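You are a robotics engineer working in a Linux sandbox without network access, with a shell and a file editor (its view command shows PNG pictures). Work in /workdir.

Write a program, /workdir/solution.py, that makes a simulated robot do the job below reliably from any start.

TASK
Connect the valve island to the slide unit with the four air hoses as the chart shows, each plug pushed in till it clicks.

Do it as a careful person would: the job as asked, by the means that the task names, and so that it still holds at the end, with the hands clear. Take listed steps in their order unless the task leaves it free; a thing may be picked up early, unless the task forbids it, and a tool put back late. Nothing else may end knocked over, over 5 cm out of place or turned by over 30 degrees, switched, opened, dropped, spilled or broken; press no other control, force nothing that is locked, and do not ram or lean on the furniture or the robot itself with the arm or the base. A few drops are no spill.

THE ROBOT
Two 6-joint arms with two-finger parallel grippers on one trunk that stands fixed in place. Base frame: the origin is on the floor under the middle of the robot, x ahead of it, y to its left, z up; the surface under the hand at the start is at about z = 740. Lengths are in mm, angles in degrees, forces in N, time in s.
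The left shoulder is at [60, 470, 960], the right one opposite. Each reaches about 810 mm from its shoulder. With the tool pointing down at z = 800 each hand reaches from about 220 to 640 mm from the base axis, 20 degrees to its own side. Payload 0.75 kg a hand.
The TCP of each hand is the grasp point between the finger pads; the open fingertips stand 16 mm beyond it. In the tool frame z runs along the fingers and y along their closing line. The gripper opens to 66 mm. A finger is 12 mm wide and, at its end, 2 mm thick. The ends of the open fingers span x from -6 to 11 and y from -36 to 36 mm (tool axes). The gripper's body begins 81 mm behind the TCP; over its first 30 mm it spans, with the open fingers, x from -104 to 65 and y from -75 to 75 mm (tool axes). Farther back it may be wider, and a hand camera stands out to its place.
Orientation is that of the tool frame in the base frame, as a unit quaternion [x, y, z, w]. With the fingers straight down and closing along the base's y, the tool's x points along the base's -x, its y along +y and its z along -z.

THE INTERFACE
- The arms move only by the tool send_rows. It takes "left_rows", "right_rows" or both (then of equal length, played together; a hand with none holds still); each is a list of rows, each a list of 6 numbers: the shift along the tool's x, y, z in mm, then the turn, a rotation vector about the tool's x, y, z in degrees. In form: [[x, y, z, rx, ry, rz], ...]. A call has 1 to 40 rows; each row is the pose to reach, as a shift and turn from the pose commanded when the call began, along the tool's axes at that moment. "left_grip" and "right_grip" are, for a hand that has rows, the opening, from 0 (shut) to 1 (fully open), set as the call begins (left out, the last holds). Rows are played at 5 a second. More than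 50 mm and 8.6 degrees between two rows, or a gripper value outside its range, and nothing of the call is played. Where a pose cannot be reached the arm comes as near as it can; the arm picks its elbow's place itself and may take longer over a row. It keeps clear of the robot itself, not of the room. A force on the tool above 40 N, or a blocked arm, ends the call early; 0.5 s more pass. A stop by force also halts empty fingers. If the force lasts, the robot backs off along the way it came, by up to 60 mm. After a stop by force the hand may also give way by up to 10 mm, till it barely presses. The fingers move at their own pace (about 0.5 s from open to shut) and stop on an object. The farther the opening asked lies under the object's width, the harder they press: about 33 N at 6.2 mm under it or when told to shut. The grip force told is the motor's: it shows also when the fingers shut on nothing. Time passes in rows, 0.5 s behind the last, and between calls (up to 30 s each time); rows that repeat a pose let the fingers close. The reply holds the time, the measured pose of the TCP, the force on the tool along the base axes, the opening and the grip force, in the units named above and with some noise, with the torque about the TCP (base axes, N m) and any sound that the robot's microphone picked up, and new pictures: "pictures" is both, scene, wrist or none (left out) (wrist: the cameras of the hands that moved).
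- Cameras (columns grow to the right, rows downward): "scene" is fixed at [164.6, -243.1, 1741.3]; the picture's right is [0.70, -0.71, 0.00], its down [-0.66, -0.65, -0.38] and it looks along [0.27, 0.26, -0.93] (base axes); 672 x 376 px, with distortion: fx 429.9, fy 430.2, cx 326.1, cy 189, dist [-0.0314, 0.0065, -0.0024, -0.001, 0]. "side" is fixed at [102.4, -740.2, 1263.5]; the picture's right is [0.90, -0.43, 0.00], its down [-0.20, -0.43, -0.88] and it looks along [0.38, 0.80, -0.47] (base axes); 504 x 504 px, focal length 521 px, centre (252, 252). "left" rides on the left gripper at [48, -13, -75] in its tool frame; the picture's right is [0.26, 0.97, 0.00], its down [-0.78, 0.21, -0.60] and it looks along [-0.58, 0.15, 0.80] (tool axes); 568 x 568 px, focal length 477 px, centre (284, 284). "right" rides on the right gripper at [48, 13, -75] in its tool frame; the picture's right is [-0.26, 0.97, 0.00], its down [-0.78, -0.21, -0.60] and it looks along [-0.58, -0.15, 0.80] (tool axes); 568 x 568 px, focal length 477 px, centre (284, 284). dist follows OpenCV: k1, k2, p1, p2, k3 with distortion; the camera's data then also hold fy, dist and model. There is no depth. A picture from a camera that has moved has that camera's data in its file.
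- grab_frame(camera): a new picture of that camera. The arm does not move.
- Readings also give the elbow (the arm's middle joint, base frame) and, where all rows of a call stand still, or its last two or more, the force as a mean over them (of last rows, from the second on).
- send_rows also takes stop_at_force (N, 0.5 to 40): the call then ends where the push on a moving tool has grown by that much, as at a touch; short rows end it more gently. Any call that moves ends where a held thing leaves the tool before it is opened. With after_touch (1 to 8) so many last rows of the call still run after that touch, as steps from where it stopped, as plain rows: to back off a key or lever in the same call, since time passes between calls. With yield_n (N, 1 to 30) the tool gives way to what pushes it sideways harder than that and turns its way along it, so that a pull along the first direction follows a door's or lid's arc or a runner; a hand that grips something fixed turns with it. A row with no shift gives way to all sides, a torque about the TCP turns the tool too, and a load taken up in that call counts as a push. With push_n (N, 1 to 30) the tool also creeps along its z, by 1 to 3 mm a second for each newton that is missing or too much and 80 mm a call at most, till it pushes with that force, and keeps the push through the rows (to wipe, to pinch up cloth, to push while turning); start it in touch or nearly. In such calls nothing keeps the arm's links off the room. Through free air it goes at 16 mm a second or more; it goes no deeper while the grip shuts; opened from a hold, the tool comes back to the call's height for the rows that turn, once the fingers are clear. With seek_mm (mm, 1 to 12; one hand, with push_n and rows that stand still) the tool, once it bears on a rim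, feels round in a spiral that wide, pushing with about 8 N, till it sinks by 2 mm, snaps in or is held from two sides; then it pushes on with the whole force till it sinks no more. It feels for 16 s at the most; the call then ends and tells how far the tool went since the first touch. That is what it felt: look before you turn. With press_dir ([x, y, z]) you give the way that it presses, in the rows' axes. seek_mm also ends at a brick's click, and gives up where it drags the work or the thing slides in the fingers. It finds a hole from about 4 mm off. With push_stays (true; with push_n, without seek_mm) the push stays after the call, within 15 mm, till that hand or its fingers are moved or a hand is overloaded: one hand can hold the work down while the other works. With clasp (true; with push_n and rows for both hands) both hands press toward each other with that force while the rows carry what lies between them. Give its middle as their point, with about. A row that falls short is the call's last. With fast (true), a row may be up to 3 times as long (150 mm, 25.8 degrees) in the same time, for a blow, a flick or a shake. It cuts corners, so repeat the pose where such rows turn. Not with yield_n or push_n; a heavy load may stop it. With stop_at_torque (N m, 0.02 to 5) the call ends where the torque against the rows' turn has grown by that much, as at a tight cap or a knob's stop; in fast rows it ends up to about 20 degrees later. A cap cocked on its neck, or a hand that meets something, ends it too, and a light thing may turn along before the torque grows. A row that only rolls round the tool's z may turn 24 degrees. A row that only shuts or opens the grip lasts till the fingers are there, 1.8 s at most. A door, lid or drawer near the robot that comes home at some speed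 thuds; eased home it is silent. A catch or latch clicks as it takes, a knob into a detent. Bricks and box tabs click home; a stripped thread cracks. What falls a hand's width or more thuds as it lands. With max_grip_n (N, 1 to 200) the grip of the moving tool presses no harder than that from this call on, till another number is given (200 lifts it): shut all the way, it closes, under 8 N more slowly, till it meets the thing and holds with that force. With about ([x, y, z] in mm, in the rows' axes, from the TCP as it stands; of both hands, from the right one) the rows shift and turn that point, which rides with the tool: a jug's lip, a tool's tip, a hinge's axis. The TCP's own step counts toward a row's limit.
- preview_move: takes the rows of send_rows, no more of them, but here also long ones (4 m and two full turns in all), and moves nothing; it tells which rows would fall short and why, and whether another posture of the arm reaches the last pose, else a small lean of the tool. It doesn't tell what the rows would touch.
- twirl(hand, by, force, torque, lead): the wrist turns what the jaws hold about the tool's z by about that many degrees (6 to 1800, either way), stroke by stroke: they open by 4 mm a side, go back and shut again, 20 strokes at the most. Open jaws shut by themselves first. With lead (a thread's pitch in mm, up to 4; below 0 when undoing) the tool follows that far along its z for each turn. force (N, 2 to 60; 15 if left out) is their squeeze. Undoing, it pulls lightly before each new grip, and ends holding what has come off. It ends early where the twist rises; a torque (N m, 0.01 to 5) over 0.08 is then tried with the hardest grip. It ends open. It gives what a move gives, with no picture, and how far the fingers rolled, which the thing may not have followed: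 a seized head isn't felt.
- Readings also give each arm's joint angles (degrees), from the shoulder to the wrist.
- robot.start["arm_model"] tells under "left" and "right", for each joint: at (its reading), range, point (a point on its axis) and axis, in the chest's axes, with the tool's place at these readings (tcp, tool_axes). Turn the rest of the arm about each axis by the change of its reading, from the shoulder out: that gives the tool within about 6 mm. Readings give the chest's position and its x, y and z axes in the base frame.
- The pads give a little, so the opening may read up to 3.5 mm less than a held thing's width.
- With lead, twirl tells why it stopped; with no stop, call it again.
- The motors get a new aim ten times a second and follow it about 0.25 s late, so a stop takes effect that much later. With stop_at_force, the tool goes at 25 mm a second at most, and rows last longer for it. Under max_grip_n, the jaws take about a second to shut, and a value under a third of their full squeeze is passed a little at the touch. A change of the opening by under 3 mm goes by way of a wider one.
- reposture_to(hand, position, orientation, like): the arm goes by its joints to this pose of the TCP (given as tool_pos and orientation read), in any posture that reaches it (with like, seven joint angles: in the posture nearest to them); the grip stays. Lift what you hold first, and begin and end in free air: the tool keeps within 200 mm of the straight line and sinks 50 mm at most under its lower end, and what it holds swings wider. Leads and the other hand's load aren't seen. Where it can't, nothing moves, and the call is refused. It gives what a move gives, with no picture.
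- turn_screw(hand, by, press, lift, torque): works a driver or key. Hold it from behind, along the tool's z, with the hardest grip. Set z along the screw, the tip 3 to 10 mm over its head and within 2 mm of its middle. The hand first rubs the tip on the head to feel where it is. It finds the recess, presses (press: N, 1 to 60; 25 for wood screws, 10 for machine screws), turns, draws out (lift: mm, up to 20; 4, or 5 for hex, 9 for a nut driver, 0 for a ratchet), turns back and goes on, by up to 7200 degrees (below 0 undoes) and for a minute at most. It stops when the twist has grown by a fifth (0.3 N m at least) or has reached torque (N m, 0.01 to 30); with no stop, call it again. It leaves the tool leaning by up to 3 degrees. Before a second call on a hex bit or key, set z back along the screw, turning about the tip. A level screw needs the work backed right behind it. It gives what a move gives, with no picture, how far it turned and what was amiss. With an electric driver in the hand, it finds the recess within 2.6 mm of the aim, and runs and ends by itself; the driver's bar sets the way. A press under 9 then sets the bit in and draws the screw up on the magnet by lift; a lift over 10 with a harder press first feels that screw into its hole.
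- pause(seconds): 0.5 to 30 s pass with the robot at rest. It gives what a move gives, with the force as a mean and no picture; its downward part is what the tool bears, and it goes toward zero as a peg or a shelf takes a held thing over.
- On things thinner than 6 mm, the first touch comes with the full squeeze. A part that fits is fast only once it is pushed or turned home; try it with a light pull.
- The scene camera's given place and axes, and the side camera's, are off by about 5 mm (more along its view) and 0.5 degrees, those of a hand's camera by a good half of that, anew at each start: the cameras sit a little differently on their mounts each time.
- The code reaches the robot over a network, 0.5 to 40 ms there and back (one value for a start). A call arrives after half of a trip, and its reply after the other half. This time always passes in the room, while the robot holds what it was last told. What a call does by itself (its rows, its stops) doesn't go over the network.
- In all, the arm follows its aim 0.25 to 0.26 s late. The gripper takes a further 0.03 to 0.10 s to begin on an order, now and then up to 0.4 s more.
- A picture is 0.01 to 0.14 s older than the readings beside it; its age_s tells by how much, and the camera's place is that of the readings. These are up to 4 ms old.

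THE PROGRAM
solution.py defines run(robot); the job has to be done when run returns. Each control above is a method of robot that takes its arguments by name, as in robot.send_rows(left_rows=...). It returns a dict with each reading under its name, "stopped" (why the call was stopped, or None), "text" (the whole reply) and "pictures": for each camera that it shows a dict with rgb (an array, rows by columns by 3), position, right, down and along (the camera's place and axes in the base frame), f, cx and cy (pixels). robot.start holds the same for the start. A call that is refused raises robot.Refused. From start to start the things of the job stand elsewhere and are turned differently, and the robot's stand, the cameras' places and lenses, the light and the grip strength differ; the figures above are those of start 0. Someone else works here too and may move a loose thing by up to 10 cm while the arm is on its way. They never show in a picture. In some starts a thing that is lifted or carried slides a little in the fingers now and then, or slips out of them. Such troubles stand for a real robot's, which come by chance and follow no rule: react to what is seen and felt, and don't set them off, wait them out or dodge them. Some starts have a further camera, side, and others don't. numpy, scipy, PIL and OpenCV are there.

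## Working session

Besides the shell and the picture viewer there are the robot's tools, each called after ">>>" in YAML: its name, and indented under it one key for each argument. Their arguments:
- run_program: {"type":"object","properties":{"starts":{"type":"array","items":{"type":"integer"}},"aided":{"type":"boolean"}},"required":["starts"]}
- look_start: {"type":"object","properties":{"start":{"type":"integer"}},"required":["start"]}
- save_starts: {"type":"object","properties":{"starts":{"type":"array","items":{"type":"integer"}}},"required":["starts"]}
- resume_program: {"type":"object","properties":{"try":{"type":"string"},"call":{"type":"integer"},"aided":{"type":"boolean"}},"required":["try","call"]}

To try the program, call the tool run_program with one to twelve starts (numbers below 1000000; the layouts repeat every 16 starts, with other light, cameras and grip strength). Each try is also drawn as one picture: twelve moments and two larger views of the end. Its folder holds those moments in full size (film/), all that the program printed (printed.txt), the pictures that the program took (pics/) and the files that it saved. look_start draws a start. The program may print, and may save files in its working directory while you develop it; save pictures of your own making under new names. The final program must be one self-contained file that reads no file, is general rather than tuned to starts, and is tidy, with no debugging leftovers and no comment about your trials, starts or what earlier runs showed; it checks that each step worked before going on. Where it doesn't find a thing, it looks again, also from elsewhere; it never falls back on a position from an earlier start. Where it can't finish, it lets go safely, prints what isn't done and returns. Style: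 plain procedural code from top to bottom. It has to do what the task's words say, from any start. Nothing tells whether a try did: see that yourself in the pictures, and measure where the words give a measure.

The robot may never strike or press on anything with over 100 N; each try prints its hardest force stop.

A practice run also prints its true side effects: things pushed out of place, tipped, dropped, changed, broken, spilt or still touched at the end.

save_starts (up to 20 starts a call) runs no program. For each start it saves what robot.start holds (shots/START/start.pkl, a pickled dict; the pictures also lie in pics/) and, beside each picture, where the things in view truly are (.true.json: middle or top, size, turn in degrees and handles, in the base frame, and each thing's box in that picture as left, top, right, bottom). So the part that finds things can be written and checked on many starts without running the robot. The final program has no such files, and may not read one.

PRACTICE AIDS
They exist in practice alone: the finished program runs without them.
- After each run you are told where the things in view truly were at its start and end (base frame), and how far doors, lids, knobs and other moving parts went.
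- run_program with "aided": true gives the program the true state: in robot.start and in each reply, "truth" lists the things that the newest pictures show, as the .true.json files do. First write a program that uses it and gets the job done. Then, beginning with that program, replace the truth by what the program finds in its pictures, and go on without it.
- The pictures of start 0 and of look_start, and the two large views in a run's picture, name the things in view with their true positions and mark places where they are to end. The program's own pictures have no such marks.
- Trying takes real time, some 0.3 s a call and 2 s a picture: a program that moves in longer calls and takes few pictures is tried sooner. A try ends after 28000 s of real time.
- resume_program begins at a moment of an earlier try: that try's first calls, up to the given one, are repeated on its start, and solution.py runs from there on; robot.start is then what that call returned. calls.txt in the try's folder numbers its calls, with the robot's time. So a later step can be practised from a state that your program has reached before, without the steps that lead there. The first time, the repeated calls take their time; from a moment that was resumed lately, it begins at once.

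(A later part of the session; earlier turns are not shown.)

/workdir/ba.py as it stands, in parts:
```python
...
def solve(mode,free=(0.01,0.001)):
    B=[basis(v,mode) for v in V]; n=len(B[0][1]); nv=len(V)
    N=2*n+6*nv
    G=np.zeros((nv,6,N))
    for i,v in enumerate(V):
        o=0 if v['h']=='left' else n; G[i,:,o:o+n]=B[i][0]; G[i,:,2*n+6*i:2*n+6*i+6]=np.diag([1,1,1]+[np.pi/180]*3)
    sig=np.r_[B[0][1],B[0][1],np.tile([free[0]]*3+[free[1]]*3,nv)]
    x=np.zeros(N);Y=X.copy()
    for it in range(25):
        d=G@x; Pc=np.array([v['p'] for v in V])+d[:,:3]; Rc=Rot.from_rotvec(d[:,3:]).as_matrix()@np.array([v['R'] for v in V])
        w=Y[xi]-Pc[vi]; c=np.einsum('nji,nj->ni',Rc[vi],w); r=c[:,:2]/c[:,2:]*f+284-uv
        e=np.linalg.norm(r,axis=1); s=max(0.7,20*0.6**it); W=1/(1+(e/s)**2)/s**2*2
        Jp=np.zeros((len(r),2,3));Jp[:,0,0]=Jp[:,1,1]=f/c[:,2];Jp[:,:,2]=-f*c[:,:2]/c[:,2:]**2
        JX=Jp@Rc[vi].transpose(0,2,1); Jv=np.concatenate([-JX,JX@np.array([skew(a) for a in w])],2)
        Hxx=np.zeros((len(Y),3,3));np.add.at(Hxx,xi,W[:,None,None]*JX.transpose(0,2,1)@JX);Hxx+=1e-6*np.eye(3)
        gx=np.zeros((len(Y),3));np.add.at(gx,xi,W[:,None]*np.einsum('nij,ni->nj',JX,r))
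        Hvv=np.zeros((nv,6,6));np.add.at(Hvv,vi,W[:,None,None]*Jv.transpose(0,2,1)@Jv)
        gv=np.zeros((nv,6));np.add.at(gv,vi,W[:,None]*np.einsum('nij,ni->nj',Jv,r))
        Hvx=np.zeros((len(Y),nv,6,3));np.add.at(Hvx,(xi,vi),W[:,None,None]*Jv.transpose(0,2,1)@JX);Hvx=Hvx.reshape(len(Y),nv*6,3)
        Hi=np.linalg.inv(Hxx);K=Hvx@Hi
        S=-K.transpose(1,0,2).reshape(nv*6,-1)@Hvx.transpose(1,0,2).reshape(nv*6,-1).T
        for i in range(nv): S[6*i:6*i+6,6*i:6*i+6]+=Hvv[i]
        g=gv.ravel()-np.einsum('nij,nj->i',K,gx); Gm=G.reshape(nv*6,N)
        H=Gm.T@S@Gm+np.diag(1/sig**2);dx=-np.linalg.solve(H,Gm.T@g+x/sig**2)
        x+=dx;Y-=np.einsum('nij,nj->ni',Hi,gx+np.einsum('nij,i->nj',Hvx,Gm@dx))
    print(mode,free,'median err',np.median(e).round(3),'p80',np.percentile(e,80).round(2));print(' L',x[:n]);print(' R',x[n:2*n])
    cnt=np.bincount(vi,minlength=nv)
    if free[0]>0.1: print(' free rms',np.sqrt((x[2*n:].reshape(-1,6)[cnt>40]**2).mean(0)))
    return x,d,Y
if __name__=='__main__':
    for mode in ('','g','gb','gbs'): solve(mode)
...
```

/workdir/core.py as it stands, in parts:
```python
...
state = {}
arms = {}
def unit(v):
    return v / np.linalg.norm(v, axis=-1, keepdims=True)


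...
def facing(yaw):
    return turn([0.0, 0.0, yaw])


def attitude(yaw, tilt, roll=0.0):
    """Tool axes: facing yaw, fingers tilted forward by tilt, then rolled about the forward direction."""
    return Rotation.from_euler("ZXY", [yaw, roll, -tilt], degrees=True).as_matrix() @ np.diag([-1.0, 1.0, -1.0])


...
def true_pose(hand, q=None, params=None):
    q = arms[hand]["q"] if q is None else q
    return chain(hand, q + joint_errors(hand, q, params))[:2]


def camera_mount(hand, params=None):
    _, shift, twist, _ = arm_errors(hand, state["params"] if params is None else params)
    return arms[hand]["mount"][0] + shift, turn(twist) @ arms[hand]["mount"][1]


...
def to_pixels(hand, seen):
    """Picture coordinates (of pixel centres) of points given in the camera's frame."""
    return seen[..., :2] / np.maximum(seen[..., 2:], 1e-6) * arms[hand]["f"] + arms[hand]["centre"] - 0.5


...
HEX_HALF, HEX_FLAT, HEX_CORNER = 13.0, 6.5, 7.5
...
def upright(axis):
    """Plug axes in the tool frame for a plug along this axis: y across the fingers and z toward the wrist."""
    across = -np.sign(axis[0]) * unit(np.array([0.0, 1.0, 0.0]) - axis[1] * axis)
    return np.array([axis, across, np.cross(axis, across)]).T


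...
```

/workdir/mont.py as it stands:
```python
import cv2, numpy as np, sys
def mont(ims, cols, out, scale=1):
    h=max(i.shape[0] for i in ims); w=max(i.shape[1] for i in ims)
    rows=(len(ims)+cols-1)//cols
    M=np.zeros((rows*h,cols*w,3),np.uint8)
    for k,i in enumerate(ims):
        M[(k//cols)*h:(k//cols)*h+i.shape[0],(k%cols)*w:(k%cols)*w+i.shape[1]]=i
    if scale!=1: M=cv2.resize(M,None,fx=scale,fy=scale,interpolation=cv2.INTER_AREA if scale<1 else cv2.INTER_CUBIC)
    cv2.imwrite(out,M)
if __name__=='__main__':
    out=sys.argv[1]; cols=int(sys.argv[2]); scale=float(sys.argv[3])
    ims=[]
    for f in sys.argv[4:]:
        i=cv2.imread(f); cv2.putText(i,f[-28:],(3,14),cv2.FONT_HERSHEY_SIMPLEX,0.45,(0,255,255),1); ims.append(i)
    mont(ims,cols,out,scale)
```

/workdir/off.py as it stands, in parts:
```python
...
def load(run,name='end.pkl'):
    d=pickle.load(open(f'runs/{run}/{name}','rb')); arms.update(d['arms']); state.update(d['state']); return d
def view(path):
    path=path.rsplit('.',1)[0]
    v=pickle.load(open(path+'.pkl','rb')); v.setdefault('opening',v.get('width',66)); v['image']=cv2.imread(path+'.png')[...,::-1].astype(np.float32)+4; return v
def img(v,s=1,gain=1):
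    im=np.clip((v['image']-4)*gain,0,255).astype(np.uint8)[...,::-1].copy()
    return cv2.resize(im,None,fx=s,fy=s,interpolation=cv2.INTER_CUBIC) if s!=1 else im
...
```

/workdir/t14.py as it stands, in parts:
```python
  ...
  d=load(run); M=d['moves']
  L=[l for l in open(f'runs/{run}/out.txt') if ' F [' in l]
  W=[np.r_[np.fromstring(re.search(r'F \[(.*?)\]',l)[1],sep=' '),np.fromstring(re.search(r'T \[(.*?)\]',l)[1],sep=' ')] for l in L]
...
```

View /workdir/v/m.png

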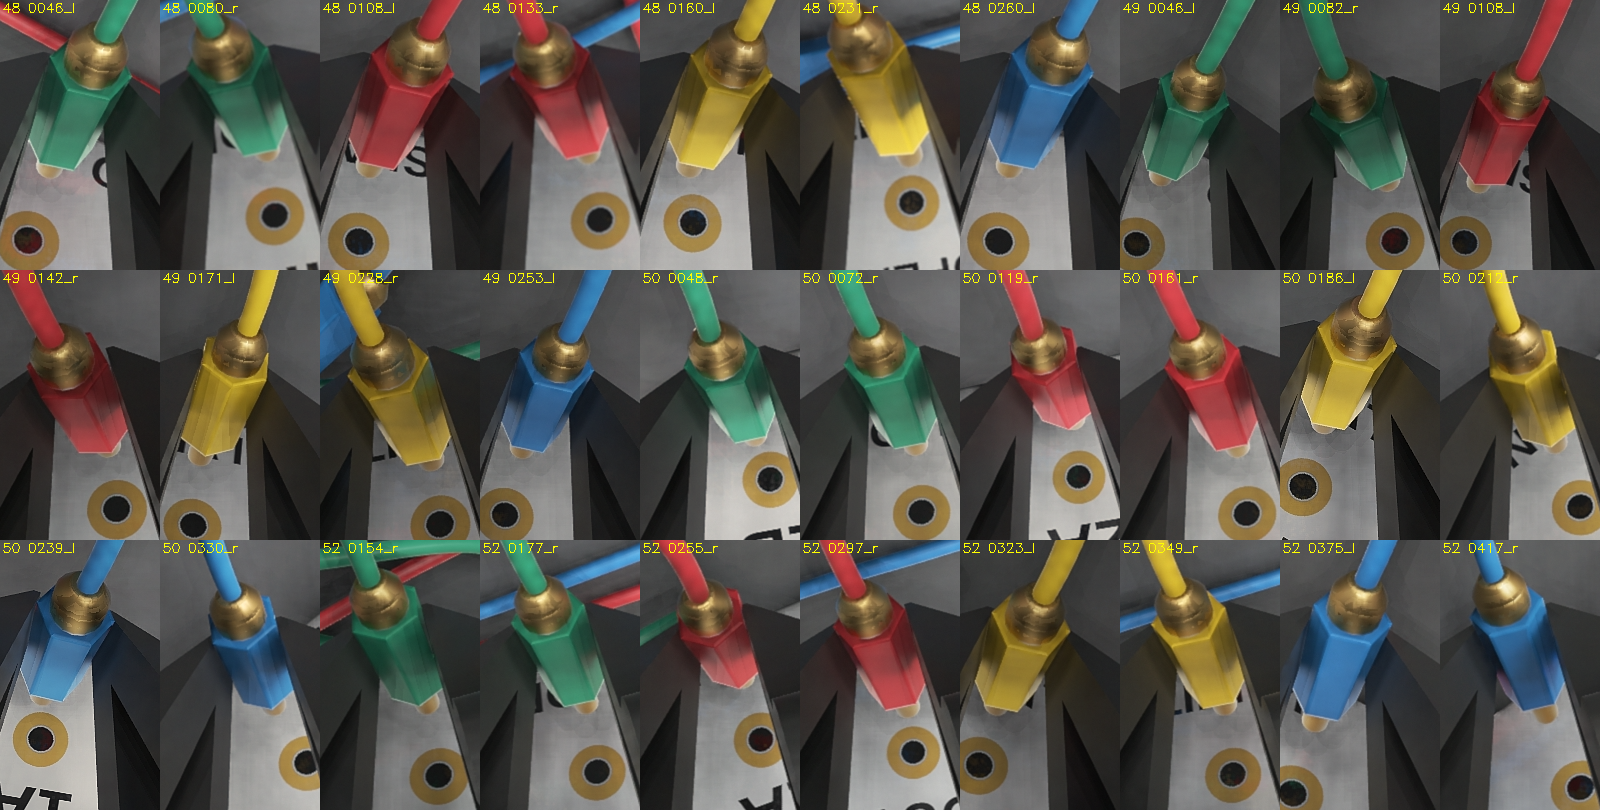

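```bash
cd /workdir && cat > hf.py <<'E'
from off import *
import re
core.P=lambda *a:None
def dataset(runs):
    D=[]
    for run in runs:
        L=open(f'runs/{run}/out.txt').read().split('\n')
        for i,l in enumerate(L):
            m=re.search(r"PLAN (\w+) (\d) \w+ .*'tilt': (-?\d+), 'twist': (\d+), 'roll': (-?\d+)",l)
            if m: col,port,tilt,twist,roll=m.group(1),*map(int,m.groups()[1:]); first=True
            m=re.search(r'hold (\d+_.)',l)
            if m:
                if first:
                    g=re.search(r'gripped \S+ \[(.*?)\]',L[i+1]); place=np.array(g.group(1).split(),float)*[1,0,1]
                D.append(dict(run=run,name=m.group(1),colour=col,port=port,tilt=tilt,twist=twist,roll=roll,place=place,first=first,line=i)); first=False
    return D

FERRULE=(-17.6,6.1); CORNER=7.4; HALF=13.0; TIP=(24.3,2.8)
def edge_maps(image):
    """For twelve directions across an edge: how clearly each pixel lies on such an edge."""
    log=np.log(image+25)
    maps=[]
    u,v=np.meshgrid(np.arange(-8,9),np.arange(-8,9))
    for a in np.radians(15*np.arange(12)):
        across,run=u*np.cos(a)+v*np.sin(a),v*np.cos(a)-u*np.sin(a)
        k=across*np.exp(-across**2/2/0.9**2-run**2/2/2.5**2)
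        g=np.linalg.norm(cv2.filter2D(log,-1,(k/(k*across).sum()).astype(np.float32)),axis=2)
        maps.append(g/(g+0.05))
    return np.array(maps)
def model():
    a=np.radians(60*np.arange(7)); rim=CORNER*np.c_[np.zeros(7),np.cos(a),np.sin(a)]; end=np.array([HALF,0,0.])
    pts,runs,faces,kind=[],[],[],[]
    def seg(p,q,n,f,k):
        for t in (np.arange(n)+0.5)/n: pts.append(p+t*(q-p)); runs.append(unit(q-p)); faces.append(f); kind.append(k)
    for i in range(6):
        seg(rim[i]-end,rim[i]+end,6,(i,(i-1)%6),0)
        seg(rim[i]+end,rim[i+1]+end,3,(i,i),1)
        seg(rim[i]-end,rim[i+1]-end,3,(i,i),2)
    return np.array(pts),np.array(runs),np.array(faces),np.array(kind),unit(rim[:-1]+rim[1:])
def marks(hand,base,X):
    """pixels, directions, weights for poses X (n,6): shifts and turns in the base hold's frame"""
    pts,runs,faces,kind,normals=model()
    place,axes=camera_mount(hand)
    A=base[1]@Rotation.from_euler('ZYX',X[:,:2:-1],degrees=True).as_matrix()
    F=base[1]@Rotation.from_euler('ZY',X[:,:3:-1],degrees=True).as_matrix()
    C=base[0]+X[:,:3]@base[1].T
    eye=np.einsum('nij,ni->nj',A,place-C)
    shown=((eye@normals.T-HEX_FLAT)/20).clip(0,1)
    w=shown[:,faces].max(2)
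    P=np.einsum('nij,kj->nki',A,pts); D=np.einsum('nij,kj->nki',A,runs)
    t=np.radians(np.r_[np.linspace(-40,220,12),np.linspace(40,140,5)])
    x=np.r_[np.full(12,FERRULE[0]),np.full(5,TIP[0])]; r=np.r_[np.full(12,FERRULE[1]),np.full(5,TIP[1])]
    P=np.concatenate([P,np.einsum('nij,kj->nki',F,np.c_[x,r*np.cos(t),r*np.sin(t)])],1)
    D=np.concatenate([D,np.einsum('nij,kj->nki',F,np.c_[0*t,-np.sin(t),np.cos(t)])],1)
    w=np.c_[w,np.ones((len(X),17))]
    P=(P+C[:,None]-place)@axes
    px=to_pixels(hand,P); d=to_pixels(hand,P+D@axes)-px
    return px,np.round(np.degrees(np.arctan2(d[...,0],-d[...,1]))/15).astype(int)%12,w,C,A
def score(maps,hand,base,X,spread,box):
    px,o,w,_,_=marks(hand,base,X)
    val=map_coordinates(maps,[o,px[...,1]-box[1],px[...,0]-box[0]],order=1,mode='nearest')
    return (w*(val-0.25)).sum(1)-0.5*np.log1p((X/spread)**2).sum(1)
def fit(v,base,spread=np.array([2.5,0.5,0.8,1e3,4,2])):
    hand=v['hand']; box=(150,60); sharp=edge_maps(v['image'][60:380,150:420]); soft=gaussian_filter(sharp,(0,2,2))
    sharp=gaussian_filter(sharp,(0,0.6,0.6))
    X=np.array(list(product(np.arange(-7,7.1,1.4),(0,),np.arange(-3,3.1,1.0),(-15,0,15,30),np.arange(-15,15.1,3),(-3,0,3))),float)
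    s=score(soft,hand,base,X,spread,box); X=X[np.argsort(-s)[:16]]
    rng=np.random.default_rng(0)
    for size in np.geomspace(1,0.12,14):
        steps=size*rng.normal(size=(60,1,6))*[0.8,0.25,0.4,4,1.5,1.2]; steps[0]=0
        T=X+steps; s=score(soft if size>0.6 else sharp,hand,base,T.reshape(-1,6),spread,box).reshape(60,-1)
        X=T[s.argmax(0),np.arange(len(X))]; best=s.max(0)
    x=X[best.argmax()][None]; px,o,w,C,A=marks(hand,base,x)
    return x[0],best.max(),px[0],w[0],C[0],A[0]
def draw(v,px,w,text,s=2):
    c=270 if v['hand']=='right' else 298; x0,y0=c-70,110
    im=cv2.resize(img(v,1,1.4)[y0:y0+220,x0:x0+140],None,fx=s,fy=s,interpolation=cv2.INTER_CUBIC)
    for p,k in zip(px,w):
        if k>0.2: cv2.circle(im,tuple(np.round((p-[x0,y0]+0.5)*s*8-4).astype(int)),10,(255,0,255),-1,cv2.LINE_AA,3)
    cv2.putText(im,text,(2,12),0,0.45,(0,255,255),1); return im
def base_of(d): return d['place'],upright((attitude(0,d['tilt'])@facing(d['twist'])).T[:,0])
def getview(d):
    load(d['run']); v=view(f"runs/{d['run']}/snap/{d['name']}.png"); state['params']=v['params']; return v
if __name__=='__main__':
    import time
    D=[d for d in dataset(['017_start48','017_start49','017_start50','017_start52']) if d['twist']==0]; print(len(D)); ims=[]
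    for d in D[1::9][:15]:
        v=getview(d); t=time.time(); x,s,px,w,C,A=fit(v,base_of(d))
        print(d['run'][-2:],d['name'],d['tilt'],x,round(s,1),v['opening'],round(time.time()-t,2)); ims.append(draw(v,px,w,d['name']))
    mont(ims,5,'v/m.png')
E
cat src/*.py > core.py; python3 hf.py
```

```text
122
48 0045_l 25 [-0.24  0.06 -0.47  1.33 -0.64  0.2 ] 19.6 13.5 0.84
48 0130_r 30 [ 1.62 -0.45 -0.16 -3.63 -1.41 -0.12] 18.5 13.6 0.74
48 0193_l 25 [ 0.17  0.07  0.    1.45 -0.28  0.24] 19.6 13.5 0.71
49 0045_l 25 [ 0.79  0.31  0.32 10.15 -0.03  0.48] 20.4 13.5 0.75
49 0116_l 25 [ 1.96  0.83 -0.07 -7.04 -1.31 -0.63] 18.5 13.5 0.72
49 0212_r 25 [-0.05 -0.38  1.08 -2.95 -1.51 -0.29] 18.9 13.4 0.73
50 0048_r 30 [ 2.8  -0.02 -1.88 -2.53 -1.15 -0.15] 17.7 13.5 0.8
50 0135_r 35 [ 2.9   0.17  0.13 33.67 -2.16  0.03] 22.1 11.9 0.72
50 0212_r 25 [ 0.42  0.41 -0.22 33.07 -0.46 -0.8 ] 19.2 11.8 0.75
50 0310_r 25 [ 1.81 -0.05 -0.21  8.56  2.28 -0.43] 18.6 13.2 0.78
52 0151_r 25 [ 0.15  0.47 -0.01 -7.05 -0.45 -0.96] 21.8 13.3 0.73
52 0238_l 0 [ 1.17 -0.21 -0.13  2.3   0.26 -0.36] 20.0 13.4 0.73
52 0320_l 30 [ 2.08  0.07 -2.22  0.94 -2.08 -0.31] 20.2 13.7 0.78
52 0399_r -10 [  0.09   0.24   0.2  -12.35  -3.06   0.81] 22.2 13.3 0.75
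```

View /workdir/v/m.png

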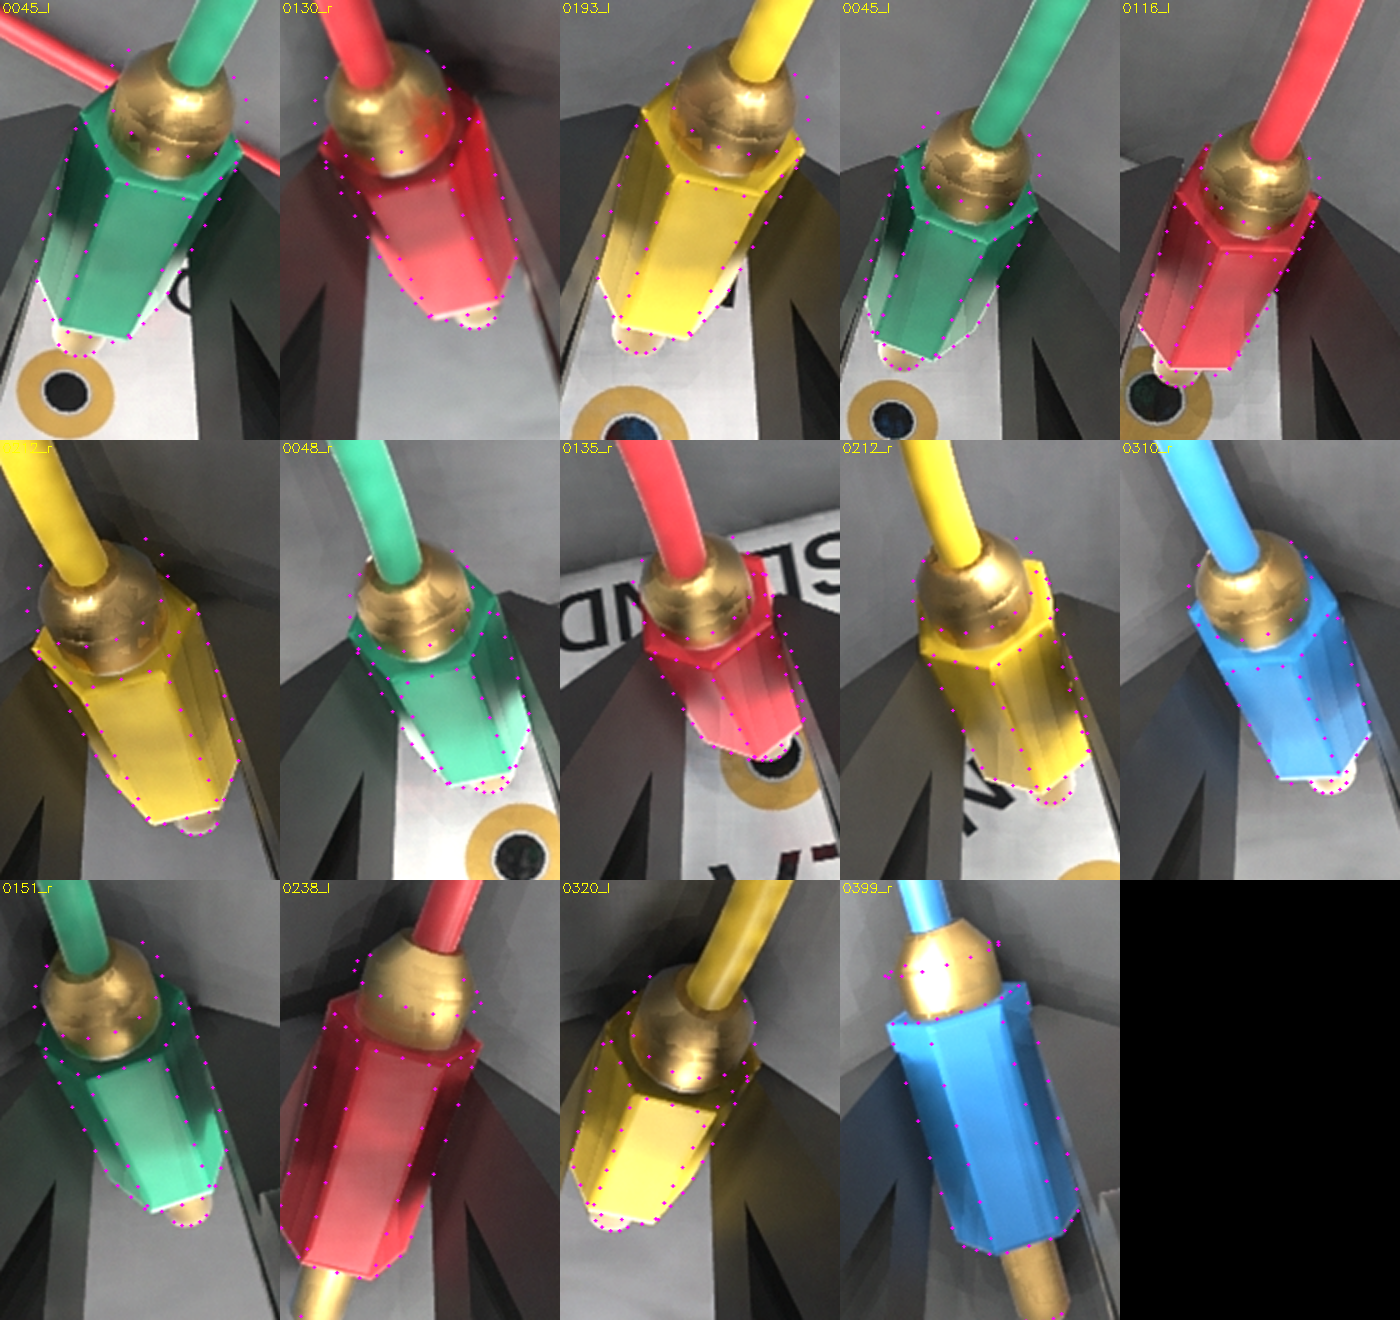

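```bash
cd /workdir && cat > t23.py <<'E'
import hf
from hf import *
D=[d for d in dataset(['017_start48','017_start49','017_start50','017_start52']) if d['twist']==0][::3]
hf.FERRULE=(-13.3,5.2)
spread=np.array([2.5,0.5,0.8,1e3,4,2]); box=(150,60); S=[]
for d in D:
    v=getview(d); x=fit(v,base_of(d))[0]
    S.append((v['hand'],base_of(d),gaussian_filter(edge_maps(v['image'][60:380,150:420]),(0,0.6,0.6)),x,v['params'],{h:dict(arms[h]) for h in arms}))
def total():
    T=0; rng=np.random.default_rng(0)
    for hand,base,maps,x,params,ar in S:
        state['params']=params; arms.update(ar)
        for size in (0.4,0.3,0.2,0.15,0.1,0.07):
            st=size*rng.normal(size=(150,6))*[0.8,0.25,0.4,4,1.5,1.2]; st[0]=0
            s=score(maps,hand,base,x+st,spread,box); x=(x+st)[s.argmax()]
        T+=s.max()
    return round(T/len(S),2)
for name,vals in (('FERRULE',[(x,r) for x in (-13,-13.6,-14.5) for r in (4.9,5.2,5.5)]+[(-22,3.0),(-22,3.4),(-22,3.8),(-23,3.0),(-23,3.4)]),('CORNER',(7.1,7.25,7.4,7.5,7.65)),('HALF',(12.5,12.75,13,13.25)),('TIP',[(x,r) for x in (23.5,24,24.5,25) for r in (2.6,2.8,3.0)])):
    R=[]
    for val in vals: setattr(hf,name,val); R.append((total(),val))
    print(name,R); setattr(hf,name,max(R)[1])
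E
python3 t23.py | sed 's/np.float64//g'
```

```text
FERRULE [((21.78), (-13, 4.9)), ((21.85), (-13, 5.2)), ((21.49), (-13, 5.5)), ((21.59), (-13.6, 4.9)), ((22.13), (-13.6, 5.2)), ((21.75), (-13.6, 5.5)), ((20.74), (-14.5, 4.9)), ((21.65), (-14.5, 5.2)), ((21.84), (-14.5, 5.5)), ((21.76), (-22, 3.0)), ((20.54), (-22, 3.4)), ((19.61), (-22, 3.8)), ((20.7), (-23, 3.0)), ((20.14), (-23, 3.4))]
CORNER [((21.32), 7.1), ((21.93), 7.25), ((22.13), 7.4), ((22.01), 7.5), ((21.57), 7.65)]
HALF [((22.3), 12.5), ((22.32), 12.75), ((22.13), 13), ((21.85), 13.25)]
TIP [((21.85), (23.5, 2.6)), ((22.01), (23.5, 2.8)), ((22.17), (23.5, 3.0)), ((22.09), (24, 2.6)), ((22.24), (24, 2.8)), ((22.32), (24, 3.0)), ((22.28), (24.5, 2.6)), ((22.36), (24.5, 2.8)), ((22.41), (24.5, 3.0)), ((22.4), (25, 2.6)), ((22.44), (25, 2.8)), ((22.4), (25, 3.0))]
```

```bash
cd /workdir && python3 - <<'E'
s=open('hf.py').read()
s=s.replace("FERRULE=(-17.6,6.1); CORNER=7.4; HALF=13.0; TIP=(24.3,2.8)","FERRULE=(-13.6,5.2); CORNER=7.4; HALF=12.75; TIP=(24.7,2.9); NECK=(-22,3.0)")
s=s.replace("t=np.radians(np.r_[np.linspace(-40,220,12),np.linspace(40,140,5)])","t=np.radians(np.r_[np.linspace(0,180,9),np.linspace(40,140,5),np.linspace(30,150,5)])")
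s=s.replace("x=np.r_[np.full(12,FERRULE[0]),np.full(5,TIP[0])]; r=np.r_[np.full(12,FERRULE[1]),np.full(5,TIP[1])]","x,r=np.repeat([FERRULE,TIP,NECK],[9,5,5],0).T")
s=s.replace("np.ones((len(X),17))","np.ones((len(X),19))")
open('hf.py','w').write(s)
E
cat > t24.py <<'E'
from hf import *
arr=lambda s:np.array(s.split(),float)
O=[]
for run in ['017_start48','017_start49','017_start50','017_start52']:
    L=open(f'runs/{run}/out.txt').read().split('\n'); D=dataset([run])
    for i,l in enumerate(L):
        if 'SEATED' in l:
            k=max(j for j,d in enumerate(D) if d['line']<i); d=D[k]
            old=arr(re.search(r'tip \[(.*?)\]',L[d['line']]).group(1))
            T=[]
            for dd in (D[k-1],d):
                v=getview(dd); x,s,px,w,C,A=fit(v,base_of(dd)); T.append(C+25*A[:,0])
            R=true_pose(v['hand'],v['q'])[1]; c=R@(T[1]-old)
            rel=arr(re.search(r'relaxed \[(.*?)\]',L[i-1]).group(1))+c
            pk=max(j for j in range(i) if 'peck' in L[j]); tr=[arr(a)+c for a in re.findall(r'\[(.*?)\]',L[pk])[2:6]]
            sn=[j for j in range(pk,i) if 'snap' in L[j]][0]; F=re.search(r'push (\d+)',L[sn+1]).group(1)
            print(run[-2:],d['name'],d['colour'][:3],d['tilt'],'x',x.round(1),round(s),'rep',T[1]-T[0],'met',tr[1],'in',tr[3],'rel',rel,F)
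            O.append(np.r_[tr[3],rel,T[1]-T[0]])
print(np.mean(O,0),np.std(O,0))
E
python3 t24.py
```

```text
48 0055_l gre 25 x [-0.9 -0.1 -0.   0.3 -1.9  0.5] 27 rep [-0.18  0.06 -0.97] met [-0.1  -0.1   1.04] in [ 3.58 -0.35  0.86] rel [10.8  -0.31  1.09] 12
48 0080_r gre 30 x [-0.  -0.2  0.1 -1.7 -0.  -1. ] 21 rep [ 0.4  -0.4  -0.05] met [ 2.02 -0.36 -0.46] in [ 5.26 -0.28 -0.34] rel [12.64 -0.92 -0.5 ] 12
48 0108_l red 25 x [-1.   0.1 -0.5  1.7 -0.2  0.1] 24 rep [ 0.55  0.19 -0.22] met [ 0.83 -0.32  0.16] in [ 4.99 -0.44  0.13] rel [10.98 -0.41  0.2 ] 12
48 0133_r red 30 x [ 0.4 -0.1  0.2 -3.5  0.4 -1.3] 22 rep [ 0.58 -0.38 -0.16] met [-1.38  0.09 -0.86] in [ 2.58 -0.31 -0.28] rel [11.75 -0.27  0.03] 12
48 0201_l yel 25 x [ 0.   0.   0.1  1.1 -1.   0.1] 27 rep [-0.18 -0.02 -0.09] met [-2.19 -0.87  1.46] in [ 1.76 -0.16  0.72] rel [10.88 -0.27  1.74] 24Traceback (most recent call last):
  File "/workdir/t24.py", line 16, in <module>
    sn=[j for j in range(pk,i) if 'snap' in L[j]][0]; F=re.search(r'push (\d+)',L[sn+1]).group(1)
                                                        ^^^^^^^^^^^^^^^^^^^^^^^^^^^^^^^^^^^^^^
AttributeError: 'NoneType' object has no attribute 'group'
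```

```bash
cd /workdir && sed -i "s/F=re.search(r'push (\\\\d+)',L\[sn+1\]).group(1)/F=L[sn+1].split()[2:4]/" t24.py && python3 t24.py | tail -n +6
```

```text
48 0231_r yel 25 x [-0.4 -0.2  0.2  5.8 -1.1 -0.4] 18 rep [ 0.57 -0.27  0.01] met [-3.84  0.2   5.03] in [0.36 0.44 3.75] rel [12.73 -0.07  4.25] ['relaxed', '[18.57']
48 0260_l blu 25 x [-0.9  0.1 -0.3  1.4 -0.6  0.2] 25 rep [0.73 0.19 0.21] met [ 0.17 -0.12  0.59] in [ 4.22 -0.54  0.53] rel [11.3  -0.22  0.6 ] ['push', '9']
49 0055_l gre 25 x [ 0.9  0.3  0.8 14.9 -4.7 -0.3] 28 rep [-1.17 -0.22 -1.82] met [-0.76  0.17  1.57] in [2.43 0.29 0.38] rel [13.23  0.08  0.36] ['push', '15']
49 0082_r gre 30 x [  0.5  -0.4   0.9 -11.6  -1.5  -0.9] 23 rep [ 0.32 -0.19 -0.38] met [ 0.56 -0.23  0.43] in [ 3.16 -0.21  0.19] rel [12.   -0.29  0.4 ] ['push', '12']
49 0116_l red 25 x [  0.8   0.3   0.2 -15.8  -1.5  -0.5] 22 rep [-0.17 -0.65 -0.19] met [1.2  0.42 0.8 ] in [ 3.97  0.21 -0.3 ] rel [13.89  0.31 -0.04] ['push', '12']
49 0142_r red 30 x [ 0.1 -0.1  0.8 11.2 -0.   0.3] 19 rep [ 0.49 -0.2  -0.53] met [-1.44  1.28  0.14] in [2.23 0.33 0.25] rel [11.98  0.44 -0.02] ['push', '15']
49 0187_l yel 20 x [ 1.9  0.3  0.2 25.  -1.  -0.8] 25 rep [-0.14  0.02  0.25] met [ 0.98 -0.9   0.86] in [ 4.81 -0.07 -0.67] rel [13.58 -0.12 -1.4 ] ['push', '15']
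49 0228_r yel 25 x [ 0.3 -0.4  1.  -1.  -1.4 -0.1] 23 rep [ 0.02 -0.31  0.11] met [ 0.24 -0.28  1.01] in [ 4.82 -0.25  0.77] rel [11.51 -0.02  0.62] ['push', '12']
49 0253_l blu 25 x [ 1.2  0.6  0.4  2.4 -0.3  0.6] 25 rep [-0.19  0.08  0.35] met [ 1.11  0.03 -0.06] in [ 4.16  0.51 -0.94] rel [13.55  0.52 -0.9 ] ['push', '12']
50 0048_r gre 30 x [-0.3  0.5 -0.5 -1.7 -0.3 -0.3] 23 rep [-0.46 -0.03  0.28] met [0.67 0.08 0.11] in [ 5.18  0.39 -0.15] rel [11.51 -0.22  0.03] ['push', '12']
50 0088_r gre 25 x [-1.9  0.2 -0.  -0.6  5.2  0.4] 23 rep [2.9  0.81 1.09] met [ 2.05 -0.49  1.19] in [ 4.99 -0.13  0.1 ] rel [15.55 -0.06  1.52] ['push', '21']
50 0135_r red 35 x [ 2.9  0.2  0.  34.2 -1.9 -0.2] 24 rep [0. 0. 0.] met [0.34 0.44 1.97] in [3.42 0.03 0.03] rel [13.16  0.03 -0.15] ['push', '12']
50 0161_r red 25 x [ 0.8  0.2 -0.1 -2.5 -0.6 -0.6] 25 rep [ 0.17 -0.13 -0.15] met [ 1.71 -0.6  -0.05] in [ 4.65 -0.52 -0.29] rel [13.39 -0.59 -0.25] ['push', '12']
50 0186_l yel 30 x [-0.2 -0.1 -0.3  1.7 -0.5  1.1] 27 rep [0.01 0.01 0.03] met [ 1.6   0.23 -0.29] in [ 4.85 -0.06 -0.47] rel [12.22  0.33 -0.35] ['push', '15']
50 0212_r yel 25 x [ 0.   0.4 -0.1 31.9 -0.6 -0.4] 23 rep [0.31 0.09 0.06] met [1.96 0.36 0.5 ] in [ 4.86  0.38 -0.65] rel [14.06  0.31 -0.43] ['push', '15']
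50 0257_l blu 30 x [ 0.3 -0.2 -0.2  2.9  8.5 -0.6] 23 rep [ 3.53 -0.84  2.3 ] met [1.25 0.01 0.84] in [ 5.35 -0.07  0.79] rel [11.95  0.1   0.84] ['push', '9']
50 0330_r blu 25 x [  1.3   0.5  -0.3 -30.3   1.5  -1. ] 22 rep [ 0.21 -0.02 -0.24] met [1.55 0.3  0.12] in [ 5.14  0.37 -0.15] rel [11.87  0.25  0.  ] ['push', '12']
52 0154_r gre 25 x [  0.8   0.3  -0.6 -27.1  -0.4   0.4] 22 rep [-0.86  0.4   0.44] met [ 1.59  0.12 -0.1 ] in [ 6.17  0.29 -0.36] rel [12.16  0.02  0.02] ['push', '9']
52 0177_r gre 25 x [ 0.2  0.2 -0.4 -2.6  0.7 -0.9] 25 rep [ 0.08 -0.21 -0.16] met [ 1.28 -1.23  0.2 ] in [ 4.91 -1.04 -0.2 ] rel [11.68 -1.28  0.24] ['push', '12']
52 0271_r red 35 x [ 0.9  0.2 -1.7 31.5  0.5 -0.6] 22 rep [-0.19 -0.11  0.35] met [ 5.76 -0.49  0.55] in [7.75 0.09 0.16] rel [12.13 -0.25  0.56] ['push', '9']
52 0297_r red 25 x [ 1.3  0.1 -0.1 -3.6  0.2 -0.6] 23 rep [ 0.39 -0.43  0.17] met [ 0.06  0.69 -0.07] in [ 3.35 -0.56 -0.89] rel [12.78 -0.77 -0.95] ['push', '15']
52 0323_l yel 30 x [-1.2 -0.3 -0.8  1.1 -1.4 -0.2] 25 rep [ 0.23 -0.06  0.03] met [1.51 0.04 0.22] in [5.48 0.12 0.01] rel [12.4  -0.2   0.25] ['push', '9']
52 0349_r yel 25 x [ 0.4  0.1 -0.  -1.7  0.4 -1.2] 26 rep [-0.21  0.1  -0.25] met [ 1.69 -0.37 -0.14] in [ 6.2  -0.49 -0.21] rel [13.01 -0.43 -0.09] ['push', '9']
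52 0375_l blu 20 x [ 0.  -0.2 -0.3  1.6 -0.7  0.3] 28 rep [ 0.06  0.02 -0.05] met [ 1.7   0.04 -0.32] in [ 5.85  0.11 -0.4 ] rel [12.3  -0.03 -0.19] ['push', '12']
52 0417_r blu 20 x [ 0.2  0.2  0.  -2.9 -0.7 -1.4] 27 rep [ 0.1  -0.07  0.02] met [ 1.46  0.13 -0.34] in [ 6.28  0.28 -0.4 ] rel [12.76  0.01 -0.2 ] ['push', '9']
[ 4.43 -0.05  0.07 12.46 -0.14  0.24  0.26 -0.09  0.01] [1.51 0.37 0.83 1.04 0.39 0.99 0.89 0.3  0.64]
```

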